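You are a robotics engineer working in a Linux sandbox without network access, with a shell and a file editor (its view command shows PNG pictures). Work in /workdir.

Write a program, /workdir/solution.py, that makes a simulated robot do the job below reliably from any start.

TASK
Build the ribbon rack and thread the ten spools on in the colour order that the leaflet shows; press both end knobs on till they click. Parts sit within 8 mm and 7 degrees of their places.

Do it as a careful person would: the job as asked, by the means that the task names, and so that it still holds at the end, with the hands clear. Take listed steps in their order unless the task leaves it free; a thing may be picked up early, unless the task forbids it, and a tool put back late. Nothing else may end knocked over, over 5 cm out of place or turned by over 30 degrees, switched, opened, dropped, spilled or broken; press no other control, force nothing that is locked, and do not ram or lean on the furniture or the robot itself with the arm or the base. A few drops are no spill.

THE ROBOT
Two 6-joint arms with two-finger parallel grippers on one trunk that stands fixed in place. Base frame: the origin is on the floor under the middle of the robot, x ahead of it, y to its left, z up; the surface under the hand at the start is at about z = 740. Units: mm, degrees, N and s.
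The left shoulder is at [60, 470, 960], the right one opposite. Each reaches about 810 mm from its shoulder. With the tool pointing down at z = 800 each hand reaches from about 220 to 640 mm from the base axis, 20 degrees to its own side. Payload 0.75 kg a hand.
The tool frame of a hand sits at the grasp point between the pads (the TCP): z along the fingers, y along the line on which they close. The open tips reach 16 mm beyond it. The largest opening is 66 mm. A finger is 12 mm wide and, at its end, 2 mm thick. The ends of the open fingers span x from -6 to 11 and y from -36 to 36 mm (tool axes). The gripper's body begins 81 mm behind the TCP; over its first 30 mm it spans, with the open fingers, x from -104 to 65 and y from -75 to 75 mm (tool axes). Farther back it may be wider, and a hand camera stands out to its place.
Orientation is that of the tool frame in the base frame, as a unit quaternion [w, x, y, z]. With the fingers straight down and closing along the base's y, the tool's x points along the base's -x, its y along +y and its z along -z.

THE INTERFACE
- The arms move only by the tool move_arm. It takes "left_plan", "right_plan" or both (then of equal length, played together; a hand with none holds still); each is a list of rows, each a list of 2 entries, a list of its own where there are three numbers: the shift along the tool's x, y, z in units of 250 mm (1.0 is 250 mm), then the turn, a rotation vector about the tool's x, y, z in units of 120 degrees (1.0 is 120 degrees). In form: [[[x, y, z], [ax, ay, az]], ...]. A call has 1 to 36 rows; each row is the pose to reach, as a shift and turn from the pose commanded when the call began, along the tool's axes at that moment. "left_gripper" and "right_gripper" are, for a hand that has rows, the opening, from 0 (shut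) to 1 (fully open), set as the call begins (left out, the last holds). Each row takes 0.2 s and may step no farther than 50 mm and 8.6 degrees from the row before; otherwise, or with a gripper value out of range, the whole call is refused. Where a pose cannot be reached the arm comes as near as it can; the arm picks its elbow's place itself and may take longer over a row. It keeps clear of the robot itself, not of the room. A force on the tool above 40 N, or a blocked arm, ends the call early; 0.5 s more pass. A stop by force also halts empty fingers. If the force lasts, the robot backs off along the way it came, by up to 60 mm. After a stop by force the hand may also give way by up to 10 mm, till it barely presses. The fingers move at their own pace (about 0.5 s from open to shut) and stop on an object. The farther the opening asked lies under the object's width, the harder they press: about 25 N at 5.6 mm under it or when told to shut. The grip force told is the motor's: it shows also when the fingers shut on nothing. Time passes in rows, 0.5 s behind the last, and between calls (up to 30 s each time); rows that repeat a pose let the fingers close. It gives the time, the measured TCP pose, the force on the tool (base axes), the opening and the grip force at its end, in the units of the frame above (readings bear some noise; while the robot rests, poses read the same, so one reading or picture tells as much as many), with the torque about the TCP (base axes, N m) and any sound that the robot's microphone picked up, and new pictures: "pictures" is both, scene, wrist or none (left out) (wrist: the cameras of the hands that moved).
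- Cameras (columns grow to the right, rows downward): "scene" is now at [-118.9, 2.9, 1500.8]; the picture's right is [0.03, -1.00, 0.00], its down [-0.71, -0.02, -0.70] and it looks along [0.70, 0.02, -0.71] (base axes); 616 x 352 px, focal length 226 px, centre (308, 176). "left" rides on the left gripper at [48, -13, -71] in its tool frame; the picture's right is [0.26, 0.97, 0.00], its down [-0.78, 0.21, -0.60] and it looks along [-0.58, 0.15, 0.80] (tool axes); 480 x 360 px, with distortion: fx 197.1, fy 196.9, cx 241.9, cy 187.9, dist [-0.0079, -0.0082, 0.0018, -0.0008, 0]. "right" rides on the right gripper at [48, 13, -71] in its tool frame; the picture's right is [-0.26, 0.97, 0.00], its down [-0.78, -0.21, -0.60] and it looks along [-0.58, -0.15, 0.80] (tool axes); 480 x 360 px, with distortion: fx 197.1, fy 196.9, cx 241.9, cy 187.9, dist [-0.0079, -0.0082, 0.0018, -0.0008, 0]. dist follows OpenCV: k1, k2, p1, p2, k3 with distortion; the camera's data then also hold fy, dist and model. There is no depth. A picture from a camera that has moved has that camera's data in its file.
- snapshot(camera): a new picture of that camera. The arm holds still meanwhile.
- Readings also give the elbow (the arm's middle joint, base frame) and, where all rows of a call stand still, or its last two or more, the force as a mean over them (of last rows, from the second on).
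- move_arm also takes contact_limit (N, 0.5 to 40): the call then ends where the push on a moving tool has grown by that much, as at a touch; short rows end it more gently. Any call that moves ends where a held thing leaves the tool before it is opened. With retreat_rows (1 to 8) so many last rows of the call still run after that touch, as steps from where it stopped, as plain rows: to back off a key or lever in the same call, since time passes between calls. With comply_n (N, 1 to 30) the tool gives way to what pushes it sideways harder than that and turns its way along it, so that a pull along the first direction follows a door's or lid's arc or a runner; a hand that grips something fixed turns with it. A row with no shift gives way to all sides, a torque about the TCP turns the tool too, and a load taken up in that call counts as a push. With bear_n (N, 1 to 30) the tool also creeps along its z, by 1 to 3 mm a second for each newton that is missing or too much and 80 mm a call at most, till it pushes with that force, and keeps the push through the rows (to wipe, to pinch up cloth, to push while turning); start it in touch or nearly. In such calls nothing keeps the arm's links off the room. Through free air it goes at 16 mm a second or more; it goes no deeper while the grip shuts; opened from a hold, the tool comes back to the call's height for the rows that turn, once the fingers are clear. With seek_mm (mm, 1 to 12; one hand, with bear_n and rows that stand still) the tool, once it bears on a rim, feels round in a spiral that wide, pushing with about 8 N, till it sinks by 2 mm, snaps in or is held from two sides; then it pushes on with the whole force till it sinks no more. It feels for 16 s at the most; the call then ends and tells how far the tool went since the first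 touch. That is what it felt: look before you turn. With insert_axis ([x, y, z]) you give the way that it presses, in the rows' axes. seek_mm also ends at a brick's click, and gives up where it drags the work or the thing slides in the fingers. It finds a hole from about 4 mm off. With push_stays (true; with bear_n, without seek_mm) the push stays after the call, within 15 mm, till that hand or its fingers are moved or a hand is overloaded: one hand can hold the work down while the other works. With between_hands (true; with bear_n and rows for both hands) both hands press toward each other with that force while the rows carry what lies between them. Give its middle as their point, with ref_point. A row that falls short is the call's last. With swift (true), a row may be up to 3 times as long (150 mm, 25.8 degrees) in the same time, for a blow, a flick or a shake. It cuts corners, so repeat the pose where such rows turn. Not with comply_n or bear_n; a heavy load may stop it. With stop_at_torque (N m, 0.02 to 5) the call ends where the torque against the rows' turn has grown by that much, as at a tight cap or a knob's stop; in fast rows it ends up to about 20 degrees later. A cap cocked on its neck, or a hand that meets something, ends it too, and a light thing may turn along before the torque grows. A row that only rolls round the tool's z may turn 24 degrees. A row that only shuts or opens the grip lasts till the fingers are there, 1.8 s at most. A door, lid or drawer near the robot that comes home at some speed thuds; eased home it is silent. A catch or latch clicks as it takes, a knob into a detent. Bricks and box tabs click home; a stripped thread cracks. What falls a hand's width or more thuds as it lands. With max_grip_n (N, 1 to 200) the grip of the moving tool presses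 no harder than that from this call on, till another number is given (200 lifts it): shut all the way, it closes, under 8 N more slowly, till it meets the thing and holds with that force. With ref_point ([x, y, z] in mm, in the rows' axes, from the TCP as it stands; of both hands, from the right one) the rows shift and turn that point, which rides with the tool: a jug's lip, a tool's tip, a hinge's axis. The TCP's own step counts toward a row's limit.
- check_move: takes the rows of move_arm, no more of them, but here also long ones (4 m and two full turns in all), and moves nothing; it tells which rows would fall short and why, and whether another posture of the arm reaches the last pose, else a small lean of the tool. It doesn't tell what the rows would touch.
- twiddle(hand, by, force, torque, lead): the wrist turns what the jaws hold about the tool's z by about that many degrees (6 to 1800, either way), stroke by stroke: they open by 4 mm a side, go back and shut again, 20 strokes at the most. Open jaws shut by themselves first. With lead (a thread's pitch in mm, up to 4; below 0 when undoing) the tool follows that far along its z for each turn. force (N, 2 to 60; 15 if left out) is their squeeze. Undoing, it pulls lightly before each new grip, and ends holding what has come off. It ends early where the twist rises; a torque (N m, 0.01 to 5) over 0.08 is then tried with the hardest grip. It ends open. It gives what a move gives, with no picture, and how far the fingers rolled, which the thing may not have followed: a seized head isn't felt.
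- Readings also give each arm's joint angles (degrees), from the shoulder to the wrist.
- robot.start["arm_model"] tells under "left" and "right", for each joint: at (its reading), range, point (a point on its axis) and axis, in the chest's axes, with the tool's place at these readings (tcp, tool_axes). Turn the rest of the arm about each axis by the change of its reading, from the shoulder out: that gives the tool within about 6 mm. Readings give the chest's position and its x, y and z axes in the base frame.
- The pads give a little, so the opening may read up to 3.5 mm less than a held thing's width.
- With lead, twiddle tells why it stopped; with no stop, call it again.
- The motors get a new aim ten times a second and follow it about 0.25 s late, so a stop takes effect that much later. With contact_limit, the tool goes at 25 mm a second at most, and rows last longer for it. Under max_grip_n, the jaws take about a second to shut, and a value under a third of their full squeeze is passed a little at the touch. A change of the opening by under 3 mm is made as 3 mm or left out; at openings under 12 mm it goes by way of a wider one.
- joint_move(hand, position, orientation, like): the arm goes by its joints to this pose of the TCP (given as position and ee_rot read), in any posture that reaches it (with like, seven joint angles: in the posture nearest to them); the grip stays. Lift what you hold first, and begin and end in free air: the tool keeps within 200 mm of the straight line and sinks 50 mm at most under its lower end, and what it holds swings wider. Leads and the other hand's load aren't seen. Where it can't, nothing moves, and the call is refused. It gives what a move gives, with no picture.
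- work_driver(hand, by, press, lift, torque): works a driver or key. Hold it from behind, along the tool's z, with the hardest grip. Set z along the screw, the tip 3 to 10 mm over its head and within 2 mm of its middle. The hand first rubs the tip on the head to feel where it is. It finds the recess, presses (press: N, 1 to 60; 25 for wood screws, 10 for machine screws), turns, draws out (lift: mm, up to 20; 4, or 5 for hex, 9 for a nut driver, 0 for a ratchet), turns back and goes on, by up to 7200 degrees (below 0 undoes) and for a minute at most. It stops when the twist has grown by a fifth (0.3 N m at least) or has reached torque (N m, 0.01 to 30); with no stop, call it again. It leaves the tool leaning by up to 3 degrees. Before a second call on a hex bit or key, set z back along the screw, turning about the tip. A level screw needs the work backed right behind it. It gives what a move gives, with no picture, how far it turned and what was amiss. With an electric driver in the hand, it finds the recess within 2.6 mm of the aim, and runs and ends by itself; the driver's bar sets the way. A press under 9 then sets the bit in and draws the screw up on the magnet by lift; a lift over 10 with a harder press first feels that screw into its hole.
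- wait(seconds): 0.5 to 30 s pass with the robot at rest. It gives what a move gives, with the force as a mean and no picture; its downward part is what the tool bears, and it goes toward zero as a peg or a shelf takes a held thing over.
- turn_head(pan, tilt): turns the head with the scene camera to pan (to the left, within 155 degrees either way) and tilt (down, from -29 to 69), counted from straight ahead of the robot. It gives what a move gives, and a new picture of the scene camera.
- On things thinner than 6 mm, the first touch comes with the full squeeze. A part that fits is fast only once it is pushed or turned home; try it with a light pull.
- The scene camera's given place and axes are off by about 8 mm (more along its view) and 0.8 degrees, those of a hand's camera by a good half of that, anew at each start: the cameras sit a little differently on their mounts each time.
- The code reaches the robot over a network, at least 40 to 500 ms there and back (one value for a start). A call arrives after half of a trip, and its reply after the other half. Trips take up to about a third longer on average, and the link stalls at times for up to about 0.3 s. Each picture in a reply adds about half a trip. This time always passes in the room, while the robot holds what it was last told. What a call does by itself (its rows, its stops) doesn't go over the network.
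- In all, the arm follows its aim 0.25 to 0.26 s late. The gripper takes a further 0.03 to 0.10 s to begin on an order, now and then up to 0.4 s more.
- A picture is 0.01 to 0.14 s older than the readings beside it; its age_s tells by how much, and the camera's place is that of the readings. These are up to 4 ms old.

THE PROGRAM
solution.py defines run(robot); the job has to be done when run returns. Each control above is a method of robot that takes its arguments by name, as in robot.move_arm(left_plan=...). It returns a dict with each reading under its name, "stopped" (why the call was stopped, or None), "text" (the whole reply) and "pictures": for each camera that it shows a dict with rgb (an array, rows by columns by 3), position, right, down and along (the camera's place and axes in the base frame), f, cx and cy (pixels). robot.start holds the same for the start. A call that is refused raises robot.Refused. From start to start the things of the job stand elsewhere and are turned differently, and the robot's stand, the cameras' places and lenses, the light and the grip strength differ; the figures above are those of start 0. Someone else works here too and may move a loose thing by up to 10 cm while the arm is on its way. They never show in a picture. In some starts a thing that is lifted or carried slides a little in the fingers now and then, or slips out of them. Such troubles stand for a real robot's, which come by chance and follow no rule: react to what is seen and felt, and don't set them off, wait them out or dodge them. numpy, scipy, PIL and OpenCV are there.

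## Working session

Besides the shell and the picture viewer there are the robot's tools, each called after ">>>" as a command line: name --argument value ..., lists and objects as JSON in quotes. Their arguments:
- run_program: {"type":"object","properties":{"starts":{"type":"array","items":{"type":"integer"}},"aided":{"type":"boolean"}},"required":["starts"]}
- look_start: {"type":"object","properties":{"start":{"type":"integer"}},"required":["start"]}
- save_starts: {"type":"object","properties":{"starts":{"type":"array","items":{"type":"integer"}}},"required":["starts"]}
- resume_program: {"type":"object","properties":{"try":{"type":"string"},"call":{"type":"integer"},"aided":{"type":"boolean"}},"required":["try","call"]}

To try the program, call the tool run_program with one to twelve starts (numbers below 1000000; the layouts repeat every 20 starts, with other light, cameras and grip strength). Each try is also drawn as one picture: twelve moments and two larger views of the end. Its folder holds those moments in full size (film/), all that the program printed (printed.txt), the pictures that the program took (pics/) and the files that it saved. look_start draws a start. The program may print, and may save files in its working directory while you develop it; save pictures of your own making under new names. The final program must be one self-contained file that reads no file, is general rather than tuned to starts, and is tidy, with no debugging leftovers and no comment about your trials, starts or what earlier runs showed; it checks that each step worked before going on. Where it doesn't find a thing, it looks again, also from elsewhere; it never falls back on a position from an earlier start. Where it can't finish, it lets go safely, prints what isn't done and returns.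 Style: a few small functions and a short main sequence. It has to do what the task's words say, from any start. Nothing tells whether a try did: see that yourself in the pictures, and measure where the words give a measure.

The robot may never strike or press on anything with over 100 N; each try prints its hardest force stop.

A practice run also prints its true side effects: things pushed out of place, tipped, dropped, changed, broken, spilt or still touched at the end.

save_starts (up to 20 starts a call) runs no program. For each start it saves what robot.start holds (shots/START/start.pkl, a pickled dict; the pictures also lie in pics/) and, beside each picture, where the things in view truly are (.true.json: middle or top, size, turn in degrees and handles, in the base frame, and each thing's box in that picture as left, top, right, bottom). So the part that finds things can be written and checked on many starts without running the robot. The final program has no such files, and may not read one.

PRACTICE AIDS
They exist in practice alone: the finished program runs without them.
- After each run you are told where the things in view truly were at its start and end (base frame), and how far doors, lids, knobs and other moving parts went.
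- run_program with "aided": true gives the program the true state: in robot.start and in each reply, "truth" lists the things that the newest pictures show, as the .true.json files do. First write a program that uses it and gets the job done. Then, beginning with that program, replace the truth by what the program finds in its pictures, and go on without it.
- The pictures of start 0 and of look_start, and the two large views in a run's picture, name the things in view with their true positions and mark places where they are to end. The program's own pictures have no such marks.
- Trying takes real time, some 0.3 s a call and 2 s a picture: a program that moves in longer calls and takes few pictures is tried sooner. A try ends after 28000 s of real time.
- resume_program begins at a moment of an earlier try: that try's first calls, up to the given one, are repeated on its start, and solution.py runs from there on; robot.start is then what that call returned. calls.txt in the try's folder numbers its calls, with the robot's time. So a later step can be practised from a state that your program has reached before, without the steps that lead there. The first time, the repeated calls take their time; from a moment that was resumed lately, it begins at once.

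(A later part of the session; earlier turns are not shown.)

```bash
cd /workdir; cat src/h_fitting.py
```

```text
# ---------------------------------------------------------------- leading parts in

def sideways(way):
    """Unit vectors across a way: a zero one first, then up, down and to both sides."""
    up = unit(np.cross(way, X)) * np.sign(np.cross(way, X) @ (0, .1, 1))
    return np.array([0 * up, up, -up, np.cross(way, up), np.cross(up, way)])


class Seat:
    """A part's place on another one and the straight way into it. `lead` is the part's leading point,
    which meets the way's mouth `depth` mm before the place and may be `play` mm off to go in.
    A part with wide holes may take one of several `leans` on its way."""

    def __init__(self, part, parent, place, way, lead, depth, play, leans=(0,)):
        self.part, self.parent, self.local = part, parent, pose(place)
        self.way, self.lead, self.depth, self.play = way, lead * way, depth, play
        self.stances = np.concatenate([turned(X, lean) @ part.symmetries for lean in leans])

    def pose(self, short=0.):
        return self.parent.pose @ self.local @ pose(-short * self.way)

    def goals(self, end=0):
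        """The part's stances before the mouth and `end` mm short of the place."""
        return [self.pose(short) @ self.stances for short in (self.depth + 20, end)]

    def stance(self):
        """The stance that the part is nearest to."""
        return self.stances[np.trace(inv(self.pose() @ self.stances) @ self.part.pose, axis1=1, axis2=2).argmax()]

    def aim(self, short):
        """Where the part is led to, to be so far short of its place."""
        return self.pose(short) @ self.stance()

    def error(self):
        """How far the part's leading point is short of its place and to the side of its way, and the part's tilt."""
        T = inv(self.pose()) @ self.part.pose @ inv(self.stance())
        shift = (T @ (*self.lead, 1))[:3] - self.lead
        return -shift @ self.way, norm(np.cross(shift, self.way)), angle(T[:3, :3] @ self.way, self.way)

    def direction(self):
        return self.pose()[:3, :3] @ self.way

    def mouth(self):
        return (self.pose(self.depth) @ (*self.lead, 1))[:3]


def advance(arm, seat, end, shift=0 * X, look=False):
    """Moves the held part along its way until it is `end` mm short of its seat. Tells whether it got there."""
    start = seat.error()[0]
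    shorts = np.linspace(start, end, int(abs(start - end) / 4) + 2)[1:]
    path = arm.angles_for(np.array([tool_for(arm, pose(shift) @ seat.aim(short)) for short in shorts]))
    arm.follow(path, min(start, end) > seat.depth, look=look)
    return seat.error()[0] < end + 4


def feel(arm, seat):
    """Slides the held part around on the rim that it has met, ever wider. Returns the shift at which it sank in."""
    rim, across = seat.error()[0], sideways(seat.direction())[1::2]
    for k in range(7):
        shift = seat.play * (.35 + k / 10) * np.array([np.cos(1.25 * k), np.sin(1.25 * k)]) @ across
        advance(arm, seat, rim - 6, shift)
        if seat.error()[0] < rim - 3.3:
            return shift


def creep(arm, seat, end):
    """Moves the held part past the mouth of its way in short steps. Tells whether it got in."""
    shift, start = 0 * X, seat.depth + 5
    for short in np.linspace(start, end, round((start - end) / max(seat.play, 2.7)) + 1):
        if short < seat.error()[0] and not advance(arm, seat, short, shift):
            shift = feel(arm, seat)
            if shift is None:
                return False
    return True


def lead_in(bench, arm, seat):
    """Aims the held part at the mouth of its way and leads it in a little. Tells whether it is in."""
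    deep = min(12, .6 * seat.depth)
    for clear in (13, 8):
        advance(arm, seat, seat.depth + clear, look=True)
        bench.look(arm)
    entered = creep(arm, seat, seat.depth - deep)
    bench.touched()
    if entered:
        bench.belief.loosen(seat.part, SLIP / 4, axes=arm.tool.pose)
        bench.look(arm)
    return entered and seat.error()[0] < seat.depth - deep / 2


def back_out(bench, arm, seat):
    advance(arm, seat, seat.depth + 25, look=True)
    bench.look(arm)


def enter(bench, seat, end):
    """Leads a part into its way, by an arm that can take it on until it is `end` mm short of its seat.
    After a miss it backs out and aims anew. Returns the arm."""
    for _ in range(3):
        arm = bring(bench, seat.part, seat.goals(end))
        if seat.part is bench.upright:  # it hides the slot from the hand that holds it
            witness(bench, arm)
        if lead_in(bench, arm, seat):
            return arm
        back_out(bench, arm, seat)
        witness(bench, arm)
    raise Failure(f"the {seat.part.name} does not go in")


def feed(arm, start, stroke, mouth, step=11):
    """Moves the tool from a pose by a stroke, in short steps. Where it catches, it backs off and tries
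    again, tilted a little about the mouth of the way. Returns how much of the stroke is left."""
    way, distance = unit(stroke), norm(stroke)
    done = (arm.tool.pose - start)[:3, 3] @ way
    for side in np.vstack([1.2 * sideways(way), 2.6 * sideways(way)[1:]]):
        tilt = pose(mouth, np.cross(side, way)) @ pose(-mouth)
        gain = stride = 0
        while done < distance - 2.5 and gain >= stride / 2:
            stride = min(step, distance - done)
            arm.follow(arm.line(tilt @ pose((done + stride) * way) @ start, 4), free=False)
            gain = (arm.tool.pose - start)[:3, 3] @ way - done
            done += gain
        if done > distance - 4:
            break
        done -= 3
        arm.follow(arm.line(pose(done * way) @ start, 2), free=False)
    return distance - done


def insert(bench, arm, seat, end):
    """Leads the held part on along its way until it is `end` mm short of its seat."""
    short = seat.error()[0]
    feed(arm, tool_for(arm, seat.aim(short)), (short - end) * seat.direction(), seat.mouth())
    bench.touched()


def withdraw(bench, arm, seat, reason):
    """Takes the held part out of its way again."""
    bench.belief.loosen(seat.part, SLIP, axes=arm.tool.pose)
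    back_out(bench, arm, seat)
    raise Failure(f"the {seat.part.name} {reason}")


def deposit(bench, arm, seat, short=None):
    """Eases off, and notes that the held part now rests in its way, where it is or so far short of its seat."""
    arm.relax()
    T = seat.pose(seat.error()[0] if short is None else short)
    bench.belief.attach(seat.part, seat.parent)
    bench.belief.put(seat.part, T, spread(1, 1))


def borne(arm, slack):
    """Lowers the held part and tells whether it came to rest on something, within some slack."""
    start = arm.tool.pose
    arm.follow(arm.line(pose(-(slack + 10) * Z) @ start, 3), free=False)
    sunk = start[2, 3] - arm.tool.pose[2, 3]
    arm.follow(arm.line(pose(-slack / 2 * Z) @ start, 3), free=False)
    return sunk < slack + 6.5


# ---------------------------------------------------------------- pushing

@functools.cache
def pokes():
    """Tool poses in which the shut fingertips touch the origin from the side of +y, and their costs."""
    turns = combinations(range(0, 360, 10), (0, 15, 30, 40, 50, 60), range(0, 360, 30))
    poses = turned(Y, turns[:, 0]) @ turned(X, 90 + turns[:, 1]) @ turned(Z, turns[:, 2])
    tips = combinations(FINGER[0][1], (-2, 2), [TIP])
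    weights = np.exp(-placed(poses, tips)[..., 1])
    return poses @ pose(-weights @ tips / weights.sum(1, keepdims=True)), (turns[:, 1] / 60) ** 2


def poke_for(bench, arm, rod):
    """The tool's pose on a rod in which the shut fingertips best push its head home."""
    poses, cost = pokes()
    poses = pose(HEAD_LENGTH * Y) @ poses
    cost = cost + leaning_cost(rod.pose @ poses)
    for out, hover, opening in ((0, 0, 0), (-rod.sticking_out(), 0, 0), (15, 0, 0), (15, 45, OPEN)):
        good = np.isfinite(cost)
        tools = rod.pose @ pose(out * Y) @ poses[good] @ back(hover)
        cost[good] += bench.cost(arm, tools, opening, [arm.other.tool] + [rod] * (not hover))
    return poses[best(cost)]


@functools.cache
def clamps():
    """Tool poses on a rod in which the fingers hold its head, and their costs."""
    turns = combinations(range(0, 360, 10), range(0, 61, 5), (90, 270))
    poses = turned(Y, turns[:, 0]) @ turned(X, 90 + turns[:, 1]) @ turned(Z, turns[:, 2])
    return pose((HEAD_LENGTH - 9) * Y) @ poses @ back(TIP - 7), (turns[:, 1] / 60) ** 2


@contextlib.contextmanager
def backed(bench, rod):
    """For a while, the left hand holds a rod by its head and keeps that against the upright."""
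    arm, hover, (holds, cost) = bench.left, 40, clamps()
    for mm, opening in ((0, KNOB_WIDTH + SPARE), (hover, OPEN)):
        cost = cost + bench.cost(arm, rod.pose @ holds @ back(mm), opening, [arm.other.tool])
    hold = holds[best(cost + leaning_cost(rod.pose @ holds))]
    inspect(bench, arm, rod, hold @ back(hover))
    shut_on(bench, arm, rod, hold, KNOB_WIDTH)
    try:
        arm.press(-4 * rod.pose[:3, 1], rod.along(HEAD_LENGTH))
        hang(bench, rod, 0, 1)
        bench.belief.loosen(rod.hole, spread(0, (.3, 0, .3)))
        bench.touched()
        yield
    finally:
        arm.relax()
        hang(bench, rod, 1, 2)
        let_go(bench, arm, hover)
        bench.look(arm)


def squeeze(bench, rod):
    """Both hands push toward each other along a rod in short, ever firmer pushes, until there is a click."""
    way = rod.pose[:3, 1]
    forces = np.minimum.outer((12, 17, 22, 27, 31, 31), 6.2 * np.array([1, 2, 3, 4, 5, 5, 4, 3, 2, 1, 0]))
    for left, right in zip(bench.left.pushes(-way, forces), bench.right.pushes(way, forces)):
        together({bench.left: left, bench.right: right})
        if bench.right.clicked:
            break
    hang(bench, rod, 1, 2)
    bench.touched()


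# ---------------------------------------------------------------- the steps of the leaflet

def fit_upright(bench):
    seat = Seat(bench.upright, bench.base, SLOT_FLOOR * Z, -Z, 0, BASE_TOP - SLOT_FLOOR, 2)
    arm = enter(bench, seat, 0)
    insert(bench, arm, seat, 0)
    arm.press(6 * seat.direction(), bench.upright.middle())
    if seat.error()[0] > 4:
        withdraw(bench, arm, seat, "jams in the slot")
    deposit(bench, arm, seat)
    let_go(bench, arm)
    bench.confirm(bench.upright)
    if seat.error()[0] > 3 or seat.error()[2] > 3.5:
        raise Failure("the upright is not down in its slot")


def hang(bench, rod, out, doubt, front=-np.inf):
    """Notes that a rod has slid, with its spools, until its head is about `out` mm from the upright.
    Something may have pushed the spools back as far as `front`, counted along the rod from its tip."""
    way, rod.parent = max(out, 0) - rod.sticking_out(), rod.hole
    bench.belief.put(rod, rod.hole.pose @ pose((UPRIGHT_HALF + max(out, 0)) * Y), spread((.01, doubt, .01), .001))
    bench.belief.loosen(rod.hole, spread(0, (.15, 0, .2)))
    front += rod.local[1, 3] - ROD_LENGTH
    for k, spool in reversed(list(enumerate(spool for spool in rod.spools if spool.parent is rod.hole))):
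        limit = -UPRIGHT_HALF - (k + .5) * SPOOL_WIDTH
        y = min(max(spool.local[1, 3] + way, front + SPOOL_WIDTH / 2), limit)
        slide = 1.5 + min(doubt, limit - y) / 2
        bench.belief.put(spool, rod.hole.pose @ pose((0, y, -SPOOL_PLAY)), spread((.3, slide, .2), (2, .1, 2)))
        front = y + SPOOL_WIDTH / 2


def push_home(bench, rod):
    """Pushes a rod in until its head meets the upright. The rods slide freely, so this is done more than once."""
    arm = bench.left
    if arm.held:
        hand_over(bench, arm, [])
    bench.park(arm.other)
    bench.belief.loosen(rod, spread(3 * Y, 0))
    poke = poke_for(bench, arm, rod)
    near, clear = pose(4 * Y) @ poke, pose(15 * Y) @ poke
    inspect(bench, arm, rod, clear @ back(45))
    if rod.sticking_out() > 1:
        arm.send([arm.command] * 2, opening=0)
        bench.slide(arm, rod.pose @ clear)
        bench.slide(arm, rod.pose @ near, 4)
        arm.settle(2)
        start = rod.pose @ near
        hang(bench, rod, 0, 0)
        left = feed(arm, start, (rod.pose @ poke - start)[:3, 3], rod.along(-60))
        arm.press(-3 * rod.pose[:3, 1], rod.along(HEAD_LENGTH))
        arm.relax()
        hang(bench, rod, left - 2, 1.5)
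        bench.touched()
        arm.follow(arm.line(rod.pose @ clear, 5), free=False)
        bench.slide(arm, rod.pose @ clear @ back(45))
        arm.send([arm.command] * 2, opening=OPEN, look=True)
        bench.look(arm)
    if rod.sticking_out() > 3:
        raise Failure(f"the {rod.name} does not go all the way in")


def fit_rod(bench, rod):
    if not rod.rides_on(bench.upright):
        seat = Seat(rod, bench.upright, rod.hole.local[:3, 3] + UPRIGHT_HALF * Y, -Y, ROD_LENGTH, ROD_LENGTH, 2.7)
        arm = enter(bench, seat, 72)
        insert(bench, arm, seat, 72)
        if seat.error()[0] > ROD_LENGTH - 25:
            withdraw(bench, arm, seat, "catches in its hole")
        deposit(bench, arm, seat)
        let_go(bench, arm)
        bench.confirm(rod)
    push_home(bench, rod)


def threaded_depth(bench, arm, seat, rods):
    """Looks at some rods, since one that was missed has been pushed back.
    Returns how far the held part is on the rod that it is on the least."""
    for rod in rods:
        hang(bench, rod, rod.sticking_out() + 2, 7, seat.depth - seat.error()[0] - 4)
    if arm is bench.right:
        bench.view(bench.left, np.mean([rod.along(HEAD_LENGTH + 3) for rod in rods], axis=0), 200, [], 35)
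        bench.park(bench.left)
    bench.look(arm)
    lead = seat.part.pose @ inv(seat.stance()) @ (*seat.lead, 1)
    return min((inv(rod.pose) @ lead)[1] + ROD_LENGTH for rod in rods)


def thread(bench, seat, rods, slack, least=None):
    """Threads a part on the ends of rods and feels that they bear it. Where a `least` depth is given,
    that is checked in a picture too. Returns the arm, which is yet to let go."""
    arm, deep = enter(bench, seat, 0), min(seat.depth, 18)
    for depth in (deep, deep - 6):  # drawing back leaves behind a rod that was only pushed along
        advance(arm, seat, seat.depth - depth)
    if borne(arm, slack):
        insert(bench, arm, seat, 0)
        if threaded_depth(bench, arm, seat, rods) > least if least else seat.depth - seat.error()[0] > 20:
            deposit(bench, arm, seat)
            return arm
    for rod in rods:
        hang(bench, rod, max(rod.sticking_out(), deep / 2), deep / 2)
    withdraw(bench, arm, seat, "missed the rod")


def fit_spool(bench, rod, spool):
    if spool.parent is not rod.hole:
        if rod.sticking_out() > 5:
            push_home(bench, rod)
        half = SPOOL_WIDTH / 2
        deep, shallow = (Seat(spool, rod, (depth - half - ROD_LENGTH) * Y, Y, half, depth, 5) for depth in (40, 28))
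        easy = any(placing_costs(bench, arm, spool, deep.goals()).min() < 2 for arm in bench.arms)
        arm = thread(bench, deep if easy else shallow, [rod], SPOOL_PLAY)
        bench.belief.attach(spool, rod.hole)
        hang(bench, rod, rod.sticking_out() + .7, 2)
        let_go(bench, arm)
    bench.confirm(spool)


def fit_tie(bench):
    if bench.tie.parent is not bench.upright:
        for rod in bench.rods:
            push_home(bench, rod)
        tips = placed(inv(bench.upright.pose), [rod.along(-ROD_LENGTH) for rod in bench.rods]).mean(0)
        depth = KNOB_BORE + 2 * TIE_HALF + 1
        place = tips + (depth - TIE_HALF) * Y
        seat = Seat(bench.tie, bench.upright, place, Y, TIE_HALF, depth, 3.5, leans=(0, -6, 6, -12, 12))
        arm = thread(bench, seat, bench.rods, 1.8, 11)
        bench.belief.put(bench.tie, pose(-1.8 * Z) @ bench.tie.pose, spread(1, 1.5))
        let_go(bench, arm)
    bench.confirm(bench.tie)


def press_on(bench, rod):
    """One hand backs the rod while the other leads the knob on. Then both press, and the knob is held
    until it has clicked. It is led a little high, since a rod's tip gives way upward only."""
    depth = KNOB_BORE + 1
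    seat = Seat(rod.knob, rod, (0, depth - KNOB_HALF - ROD_LENGTH, .7), Y, KNOB_HALF, depth, 3.5)
    for _ in range(3):
        arm = bring(bench, rod.knob, seat.goals(4))
        with backed(bench, rod):
            arm.clicked = False
            if lead_in(bench, arm, seat) and borne(arm, 1.5):
                insert(bench, arm, seat, 4)
                squeeze(bench, rod)
            if arm.clicked:
                deposit(bench, arm, seat, 0)
                return let_go(bench, arm)
            bench.belief.loosen(rod.knob, SLIP / 2, axes=arm.tool.pose)
            back_out(bench, arm, seat)
        witness(bench, arm)
    raise Failure(f"the {rod.knob.name} does not click on")


def fit_knob(bench, rod):
    if rod.knob.parent is not rod:
        push_home(bench, rod)
        press_on(bench, rod)
    bench.confirm(rod.knob)
```

```bash
cd /workdir; cat src/d_arm.py src/e_parts.py
```

```text
# ---------------------------------------------------------------- the arms

UPPER_ARM, FOREARM, WRIST = np.array([59.55, 0, 299.95]), 300, 199.75
JOINT_AXES = np.array([Z, Y, Y, X, Y, X])
LINKS = [np.eye(4), np.eye(4), pose(UPPER_ARM, -90 * Y), np.eye(4), pose(FOREARM * X), np.eye(4)]
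TOOL = pose(WRIST * X, 90 * Y)
LOWEST, HIGHEST = np.array([(-100, -50, 22, -168, 12, -168), (100, 69.5, 150, 168, 115, 168)])
LEVERS = np.array([9, 9, 6, 2.5, 3.5, 1.5])  # about how many mm a degree of each joint counts for
STIFFNESS = np.array([1.35, 4.5, 5, 1.1, 1.2, 1.2])  # N m a degree
FOREARM_SHAPES = [box("hand", (-50, 345), around(0, 45), around(0, 45), None)]
SIDES = "left", "right"
OPEN = 66


class Failure(Exception):
    """A step did not work out."""


def chain(angles):
    """The frames of the six joints and of the tool, seen from the shoulder."""
    frames, T = [], np.eye(4)
    for link, axis, turn in zip(LINKS, JOINT_AXES, np.moveaxis(angles, -1, 0)):
        T = T @ link @ turned(axis, turn)
        frames.append(T)
    return frames + [T @ TOOL]


def joint_angles(T):
    """The inverse of chain, elbow up and wrist bent forward. Too far a pose gets a straight elbow."""
    T = T @ inv(TOOL)
    x, y, z = np.moveaxis(T[..., :3, 3], -1, 0)
    upper, offset = norm(UPPER_ARM), np.arctan2(*UPPER_ARM[::2])
    span = np.minimum(norm(T[..., :3, 3], axis=-1), upper + FOREARM - 1e-6)
    rise = np.arccos(np.clip((upper ** 2 + span ** 2 - FOREARM ** 2) / (2 * upper * span), -1, 1))
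    bend = np.arccos(np.clip((span ** 2 - upper ** 2 - FOREARM ** 2) / (2 * upper * FOREARM), -1, 1))
    arm = np.degrees([np.arctan2(y, x), np.arctan2(np.hypot(x, y), z) - rise - offset, bend + offset])
    W = inv(turned(Z, arm[0]) @ turned(Y, arm[1] + arm[2] - 90)) @ T
    wrist = [np.arctan2(W[..., 1, 0], -W[..., 2, 0]), np.arccos(np.clip(W[..., 0, 0], -1, 1)),
             np.arctan2(W[..., 0, 1], W[..., 0, 2])]
    return np.moveaxis(np.concatenate([arm, np.degrees(wrist)]), 0, -1)


def strain(angles):
    """0 for an easy posture, growing toward the joints' limits and infinite beyond them."""
    room = np.minimum(angles - LOWEST, HIGHEST - angles)
    cost = np.maximum(1 - room / (10, 10, 27, 30, 22, 24), 0) ** 2 + 2 * np.maximum(1 - room / 2.5, 0) ** 2
    return np.where(room.min(-1) < 0, np.inf, cost.sum(-1))


def between(A, B, count):
    """Poses on the straight way from A to B, without A."""
    return A @ stepped(np.linspace(0, 1, count + 1)[1:, None] * gap(B, A))


def friction(angles, direction):
    """How far each joint's command is expected to lie ahead of the joint, while it moves one way."""
    load = norm(chain(angles)[4][..., :2, 3], axis=-1, keepdims=True) / 400 - 1
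    return ((0, -.95, -.4, 0, 0, 0) + load * (0, -.75, -.4, 0, 0, 0)
            + direction * ((.3, .65, .4, .15, .15, .22) + load * (.1, .75, .3, 0, 0, 0)))


class Joints(Frame):
    """The tool where the joints place it. The filter corrects the joints' zeros."""

    def __init__(self, name, parent):
        super().__init__(name, parent)
        self.angles, self.zeros = np.zeros((2, 6))

    def twists(self):
        frames = self.parent.pose @ self.frames
        return np.transpose([twists(T)[:, 3:] @ axis for T, axis in zip(frames, JOINT_AXES)])

    def correct(self, step):
        self.zeros = self.zeros + step
        self.frames = np.array(chain(self.angles + self.zeros))
        self.local = self.frames[-1]


class Arm:
    """One arm: its frames in the belief, and moves that make up for the friction of its joints."""
    PLAY = spread(.7, .25)

    def __init__(self, robot, side, belief):
        self.robot, self.side, self.belief = robot, side, belief
        model, chest = robot.start["arm_model"][side], np.array(robot.start["chest position"])
        self.origin = pose(chest + model["point"][1])
        self.shoulder = belief.add(Frame(side + " shoulder", None, self.origin), spread(4, .3))
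        self.joints = belief.add(Joints(side + " joints", self.shoulder), (1, 1, 1, 2.5, 3, 4))
        self.tool = belief.add(Frame(side + " hand", self.joints), self.PLAY)
        mount = inv(self.read_pose(robot.start)) @ camera_pose(robot.start["pictures"][side])
        self.camera = belief.add(Camera(side + " camera", self.tool, mount), spread(2, .45))
        self.other = self.held = self.dropped = self.width = None
        self.learned, self.direction, self.moved = np.zeros((3, 6)), np.zeros(6, int), np.zeros(6, bool)
        self.clicked, self.adrift = False, True
        self.read(robot.start)
        self.command = self.aim = self.angles

    @property
    def angles(self):
        return self.joints.angles

    def read_pose(self, reply):
        turn = Rotation.from_quat(np.roll(reply[self.side + "_ee_rot"], -1)).as_rotvec(degrees=True)
        return pose(reply[self.side + "_position"], turn)

    def read(self, reply):
        angles = joint_angles(inv(self.origin) @ self.read_pose(reply))
        keep = np.exp(-norm((angles - self.angles) * LEVERS) / 300 - .005)
        self.tool.correct((keep - 1) * gap(self.tool.local, np.eye(4)))
        self.belief.loosen(self.tool, self.PLAY * np.sqrt(1 - keep ** 2), keep)
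        self.joints.angles = angles
        self.joints.correct(0)
        self.opening, self.force = reply[self.side + "_opening"], np.array(reply[self.side + "_contact_force"])
        self.tool.shapes, self.shot = hand_shapes(round(self.opening)), reply["pictures"].get(self.side)

    def call(self, control, **arguments):
        try:
            reply = getattr(self.robot, control)(**arguments)
        except self.robot.Refused as refusal:
            raise Failure(f"the robot refused a move: {refusal}") from None
        for arm in (self, self.other):
            arm.read(reply)
            arm.clicked |= any(sound in str(reply.get("heard")) for sound in ("snap", "click"))
        return reply

    def holds(self, width):
        return width - 3.7 < self.opening < width + 1.6

    def angles_for(self, T):
        """The joint readings at which the tool truly stands at T."""
        return joint_angles(inv(self.shoulder.pose) @ T @ inv(self.tool.local)) - self.joints.zeros

    def pose_at(self, angles):
        return self.shoulder.pose @ chain(angles + self.joints.zeros)[-1] @ self.tool.local

    def forearm(self):
        return Frame("forearm", self.shoulder, self.joints.frames[3], FOREARM_SHAPES)

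    def synchronise(self):
        """Gives the supposed command outright, so that the commanded pose is known again."""
        if self.adrift:
            T = self.origin @ chain(self.command)[-1]
            self.call("joint_move", hand=self.side, position=T[:3, 3].tolist(),
                      orientation=np.roll(Rotation.from_matrix(T[:3, :3]).as_quat(), 1).tolist())
            self.adrift = False

    def commands(self, path):
        """The path with each joint's friction added, by the way in which that joint is moving."""
        lag, last, commands = self.command - self.angles, self.angles, []
        self.moved = np.zeros(6, bool)
        for angles in path:
            moving = abs(angles - last) * LEVERS > .45
            self.direction = np.where(moving, np.sign(angles - last), self.direction).astype(int)
            self.moved |= moving
            ahead = friction(angles, self.direction) + self.learned[self.direction, range(6)]
            lag, last = np.where(self.moved, ahead, lag), np.where(moving, angles, last)
            commands.append(last + lag)
        return commands

    def rows(self, commands):
        """Joint commands as rows of a plan, which count from the present command."""
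        steps = [gap(T, chain(self.command)[-1]) for T in chain(np.array(commands))[-1]]
        return {self.side + "_plan": [[(step[:3] / 250).tolist(), (step[3:] / 120).tolist()] for step in steps]}

    def done(self, reply, command):
        """Whether a call went to its end. If not, the robot now holds the measured posture against its weight."""
        complete = not reply["stopped"] and "out of reach" not in reply["text"]
        self.command = command if complete else self.angles + friction(self.angles, 0)
        self.adrift |= not complete
        return complete

    def send(self, commands, opening=None, look=False):
        """Plays joint commands, with more rows between them where the steps are long."""
        rows = [self.command]
        for command in commands:
            step = gap(chain(command)[-1], chain(rows[-1])[-1])
            rows += list(np.linspace(rows[-1], command, int(max(norm(step[:3]) / 46, norm(step[3:]) / 8)) + 2)[1:])
        options = {} if opening is None else {self.side + "_gripper": float(np.clip(opening / OPEN, 0, 1))}
        for first in range(1, len(rows), 36):
            some = rows[first:first + 36]
            if look and first + 36 >= len(rows):
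                options["pictures"] = "wrist"
            reply = self.call("move_arm", **self.rows(some), **options)
            complete = self.done(reply, some[-1])
            if self.held and (self.opening < self.width / 2 or "left the tool" in str(reply["stopped"])):
                self.dropped, self.held = self.held, None
                raise Failure(f"the {self.dropped.name} slipped out of the fingers")
            if not complete:
                return False
        return True

    def follow(self, path, free=True, **options):
        """Goes along postures. In free air, it learns the friction from where it ends."""
        self.aim = path[-1]
        arrived = self.send(self.commands(path), **options)
        if arrived and free:
            surprise = np.clip(self.aim - self.angles, -.7, .7) * self.moved
            self.learned[self.direction, range(6)] += (.4, .4, .4, .25, .25, .25) * surprise
        return arrived

    def settle(self, tolerance=1., point=np.zeros(3)):
        """Corrects what the last move left over, until a point of the tool's frame is where it should be."""
        for _ in range(3):
            miss = gap(chain(self.angles)[-1] @ pose(point), chain(self.aim)[-1] @ pose(point))
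            if max(norm(miss[:3]), 1.2 * norm(miss[3:])) < tolerance or not self.follow([self.aim]):
                break

    def standing(self, direction=0):
        """The command that keeps the present posture, with the joints about to move in some direction or in none."""
        self.direction[:], self.aim = 0, self.angles
        return self.angles + friction(self.angles, direction) + self.learned[1:].mean(0)

    def lean(self, force, point):
        """What the command needs on top, for a force that the tool exerts at a world point."""
        moves = self.joints.twists()
        return np.degrees(force @ (moves[:3] + np.cross(moves[3:].T, point).T)) / 1000 / STIFFNESS

    def press(self, force, point):
        lean = self.lean(force, point)
        self.send(np.linspace(self.command, self.standing(np.tanh(lean / .3)) + lean, 5)[[1, 2, 3, 4, 4, 4]])

    def pushes(self, way, forces):
        """The commands for some forces along a way, along which the tool is to move on a little."""
        ahead = self.angles_for(pose(1.5 * way) @ self.tool.pose) - self.angles
        start = self.standing(np.tanh(ahead * LEVERS / .3)) + ahead - self.standing()
        forces = forces[..., None]
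        return self.standing() + np.minimum(forces / 14, 1) * start + forces * self.lean(way, self.tool.pose[:3, 3])

    def relax(self):
        """Takes all push off the joints."""
        self.send(np.linspace(self.command, self.standing(), 5)[1:])

    def line(self, T, pace=25):
        """The postures of a straight move to T, at `pace` mm a row."""
        step = gap(T, self.tool.pose)
        return self.angles_for(between(self.tool.pose, T, int(max(norm(step[:3]), 4 * norm(step[3:])) / pace) + 1))

    def glide(self, postures, pace=40):
        """The postures of a move by the joints through some postures, eased at both ends."""
        corners = np.array([self.angles, *postures])
        way = np.r_[0, np.cumsum(norm(np.diff(corners, axis=0) * np.maximum(LEVERS, 4.5), axis=1) + 1e-6)]
        share = np.linspace(0, 1, int(1.3 * way[-1] / pace) + 2)[1:]
        along = way[-1] * (share - .1 * np.sin(2 * np.pi * share))
        return np.transpose([np.interp(along, way, joint) for joint in corners.T])


def together(commands):
    """Plays joint commands of both arms in one call."""
    first, second = commands
    reply = first.call("move_arm", **first.rows(commands[first]), **second.rows(commands[second]))
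    for arm in commands:
        arm.done(reply, commands[arm][-1])


# ---------------------------------------------------------------- parts and their grips

DOWN = turned(Y, 180)
HALF_TURNS = pose(turn=180 * np.array([0 * X, Z, X, Y]))
ROLLS = turned(Y, np.arange(0, 360, 15))
TIP = FINGER[0][0]


class Part(Frame):
    """A body with its ways to look the same, to lie on a flat top and to be gripped.
    A part whose place is not known has no shapes. Its `placers` are the hands that may fit it."""

    def __init__(self, name, parent, local, shapes, symmetries=(), rests=(0 * X,), grips=(), placers=SIDES):
        super().__init__(name, parent, local, shapes)
        self.placers = placers
        self.corners = np.vstack([shape.corners for shape in shapes])
        size = np.ptp(self.corners, axis=0)
        self.skin = skin(shapes, np.sqrt(size @ np.roll(size, 1) / 130))
        self.model, self.symmetries, self.rests = shapes, np.array(symmetries), rests
        self.grips, self.widths, self.costs = (np.array([grip[k] for grip in grips]) for k in range(3))

    def correct(self, step):
        """A round part is never turned about its own axis, since no picture can tell that turn."""
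        super().correct(step * (1, 1, 1, 1, len(self.symmetries) < len(ROLLS), 1))

    def middle(self):
        return placed(self.pose, self.skin[0]).mean(0)


def grip(place, heading, pitch, depth):
    """A tool pose from above, turned by `heading`, pitched about the line on which the fingers close,
    with the tips `depth` beyond a place."""
    return pose(place, heading * Z) @ DOWN @ turned(Y, pitch) @ pose((depth - TIP) * Z)


def drum_grips(y, width, headings, depths, lean=75):
    return [(grip(y * Y, heading, pitch, depth), width, (pitch / lean) ** 2 + (max(depths) - depth) / 10)
            for heading in headings for pitch in range(-lean, lean + 1, 15) for depth in depths]


def make_upright(kit):
    grips = [(grip((0, 0, 72), 0, pitch, 14), 42, (pitch / 40) ** 2) for pitch in range(-50, 51, 10)]
    return Part("upright", kit, pose(UPRIGHT_HOME), upright_shapes(), HALF_TURNS[:2], grips=grips)


def make_tie(kit):
    faces = [(grip((x, 0, z), 0, pitch, 0), 7.6, (pitch / 70) ** 2 + abs(x) / 50 + (z + 4) / 30)
             for x in (-28, -12, -6, 0, 6, 12, 28) for z in (-4, 5) for pitch in range(-60, 61, 10)]
    edges = [(turned(X, 90) @ grip(x * X, 0, pitch, depth), 32, 2.5 - depth / 4 + (pitch / 40) ** 2)
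             for x in (-30, 0, 30) for depth in (0, 2) for pitch in range(-45, 46, 15)]
    return Part("tie bar", kit, pose(TIE_HOME), tie_shapes(), HALF_TURNS, [0 * X, 90 * X], faces + edges)


def make_knob(kit, side):
    """The right hand fits it, since only the left one reaches a rod's head. Some grips are by its very end,
    for a hand at the limit of its reach."""
    sides = [side for y in (0, -3) for side in drum_grips(y, KNOB_WIDTH, (90, -90), (2, 4))]
    sides += [(grip(y * Y, sign * 90, -sign * pitch, 1), KNOB_WIDTH, .5 - y / 10)
              for y in (-3.5, -5.5) for sign in (1, -1) for pitch in (50, 55)]
    ends = [(grip(0 * X, heading, 0, depth), 2 * KNOB_HALF, .5 - depth / 20)
            for heading in (0, 180) for depth in (3, 7)]
    rolls, rests = turned(Y, np.arange(0, 360, 6)), [0 * X, 90 * X, -90 * X]
    return Part(side + " knob", kit, pose(KNOB_HOMES[side]), knob_shapes(), rolls, rests, sides + ends, ["right"])


def make_spool(kit, colour):
    symmetries = np.concatenate([ROLLS, HALF_TURNS[1] @ ROLLS])
    faces = [(grip(10 * Z, 0, 0, 4), SPOOL_WIDTH, 1)]
    return Part(colour + " spool", kit, pose((*SPOOL_HOMES[colour], 23.4)), spool_shapes(colour), symmetries,
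                [0 * X, 90 * X], drum_grips(0, 47, (90,), (3, 7, 13)) + faces)


class Rod(Part):
    """A rod with the spools and the knob that are meant for it. Its `hole` is the line along which it slides."""

    def __init__(self, kit, side, upright):
        grips = drum_grips(-42, 11, (-90,), (7, 11), 30)  # from here the hand's camera sees both ends
        super().__init__(side + " rod", kit, pose(ROD_HOMES[side]), rod_shapes(), ROLLS, [2.2 * X], grips)
        self.hole = Frame(side + " hole", upright, pose((HOLES[side], 0, HOLE_HEIGHT), ROD_DROOP * X))
        self.spools, self.knob = [make_spool(kit, colour) for colour in COLOUR_ORDER[side]], make_knob(kit, side)

    def sticking_out(self):
        """How far the head is from the upright."""
        return self.local[1, 3] - UPRIGHT_HALF

    def along(self, y):
        return (self.pose @ (0, y, 0, 1))[:3]


@functools.cache
def hand_points(opening):
    """Points all over the hand, closer together on the fingers."""
    shapes = hand_shapes(opening)
    pitches = [24] * 4 + [6, 14] * 2
    return np.vstack([points for shape, pitch in zip(shapes, pitches)
                      for points in (shape.corners, skin([shape], pitch)[0])])


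def clearance(bodies, poses, points, far=25):
    """For each pose: how near points that ride on it come to the bodies, up to `far`."""
    if len(poses) > 400:
        return np.concatenate([clearance(bodies, half, points, far) for half in np.array_split(poses, 2)])
    world = placed(poses, points).reshape(-1, 3)
    nearest = np.full(len(poses), float(far))
    for body in bodies:
        T = body.pose
        corners = placed(T, np.vstack([shape.corners for shape in body.shapes]))
        near = np.flatnonzero(world[:, 2] < corners[:, 2].max() + far)
        near = near[(abs(world[near, :2] - (corners.max(0) + corners.min(0))[:2] / 2)
                     < np.ptp(corners, axis=0)[:2] / 2 + far).all(1)]
        local = (world[near] - T[:3, 3]) @ T[:3, :3]
        for shape in body.shapes:
            close = ((local > shape.corners.min(0) - far) & (local < shape.corners.max(0) + far)).all(1)
            np.minimum.at(nearest, near[close] // len(points), shape.distance(local[close]))
    return nearest


def crowding(room):
    """The cost of passing something at this distance."""
    return np.where(room < .3, np.inf, 3 * np.maximum(1 - room / 9, 0) ** 2 + .3 * (1 - room / 25))
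```

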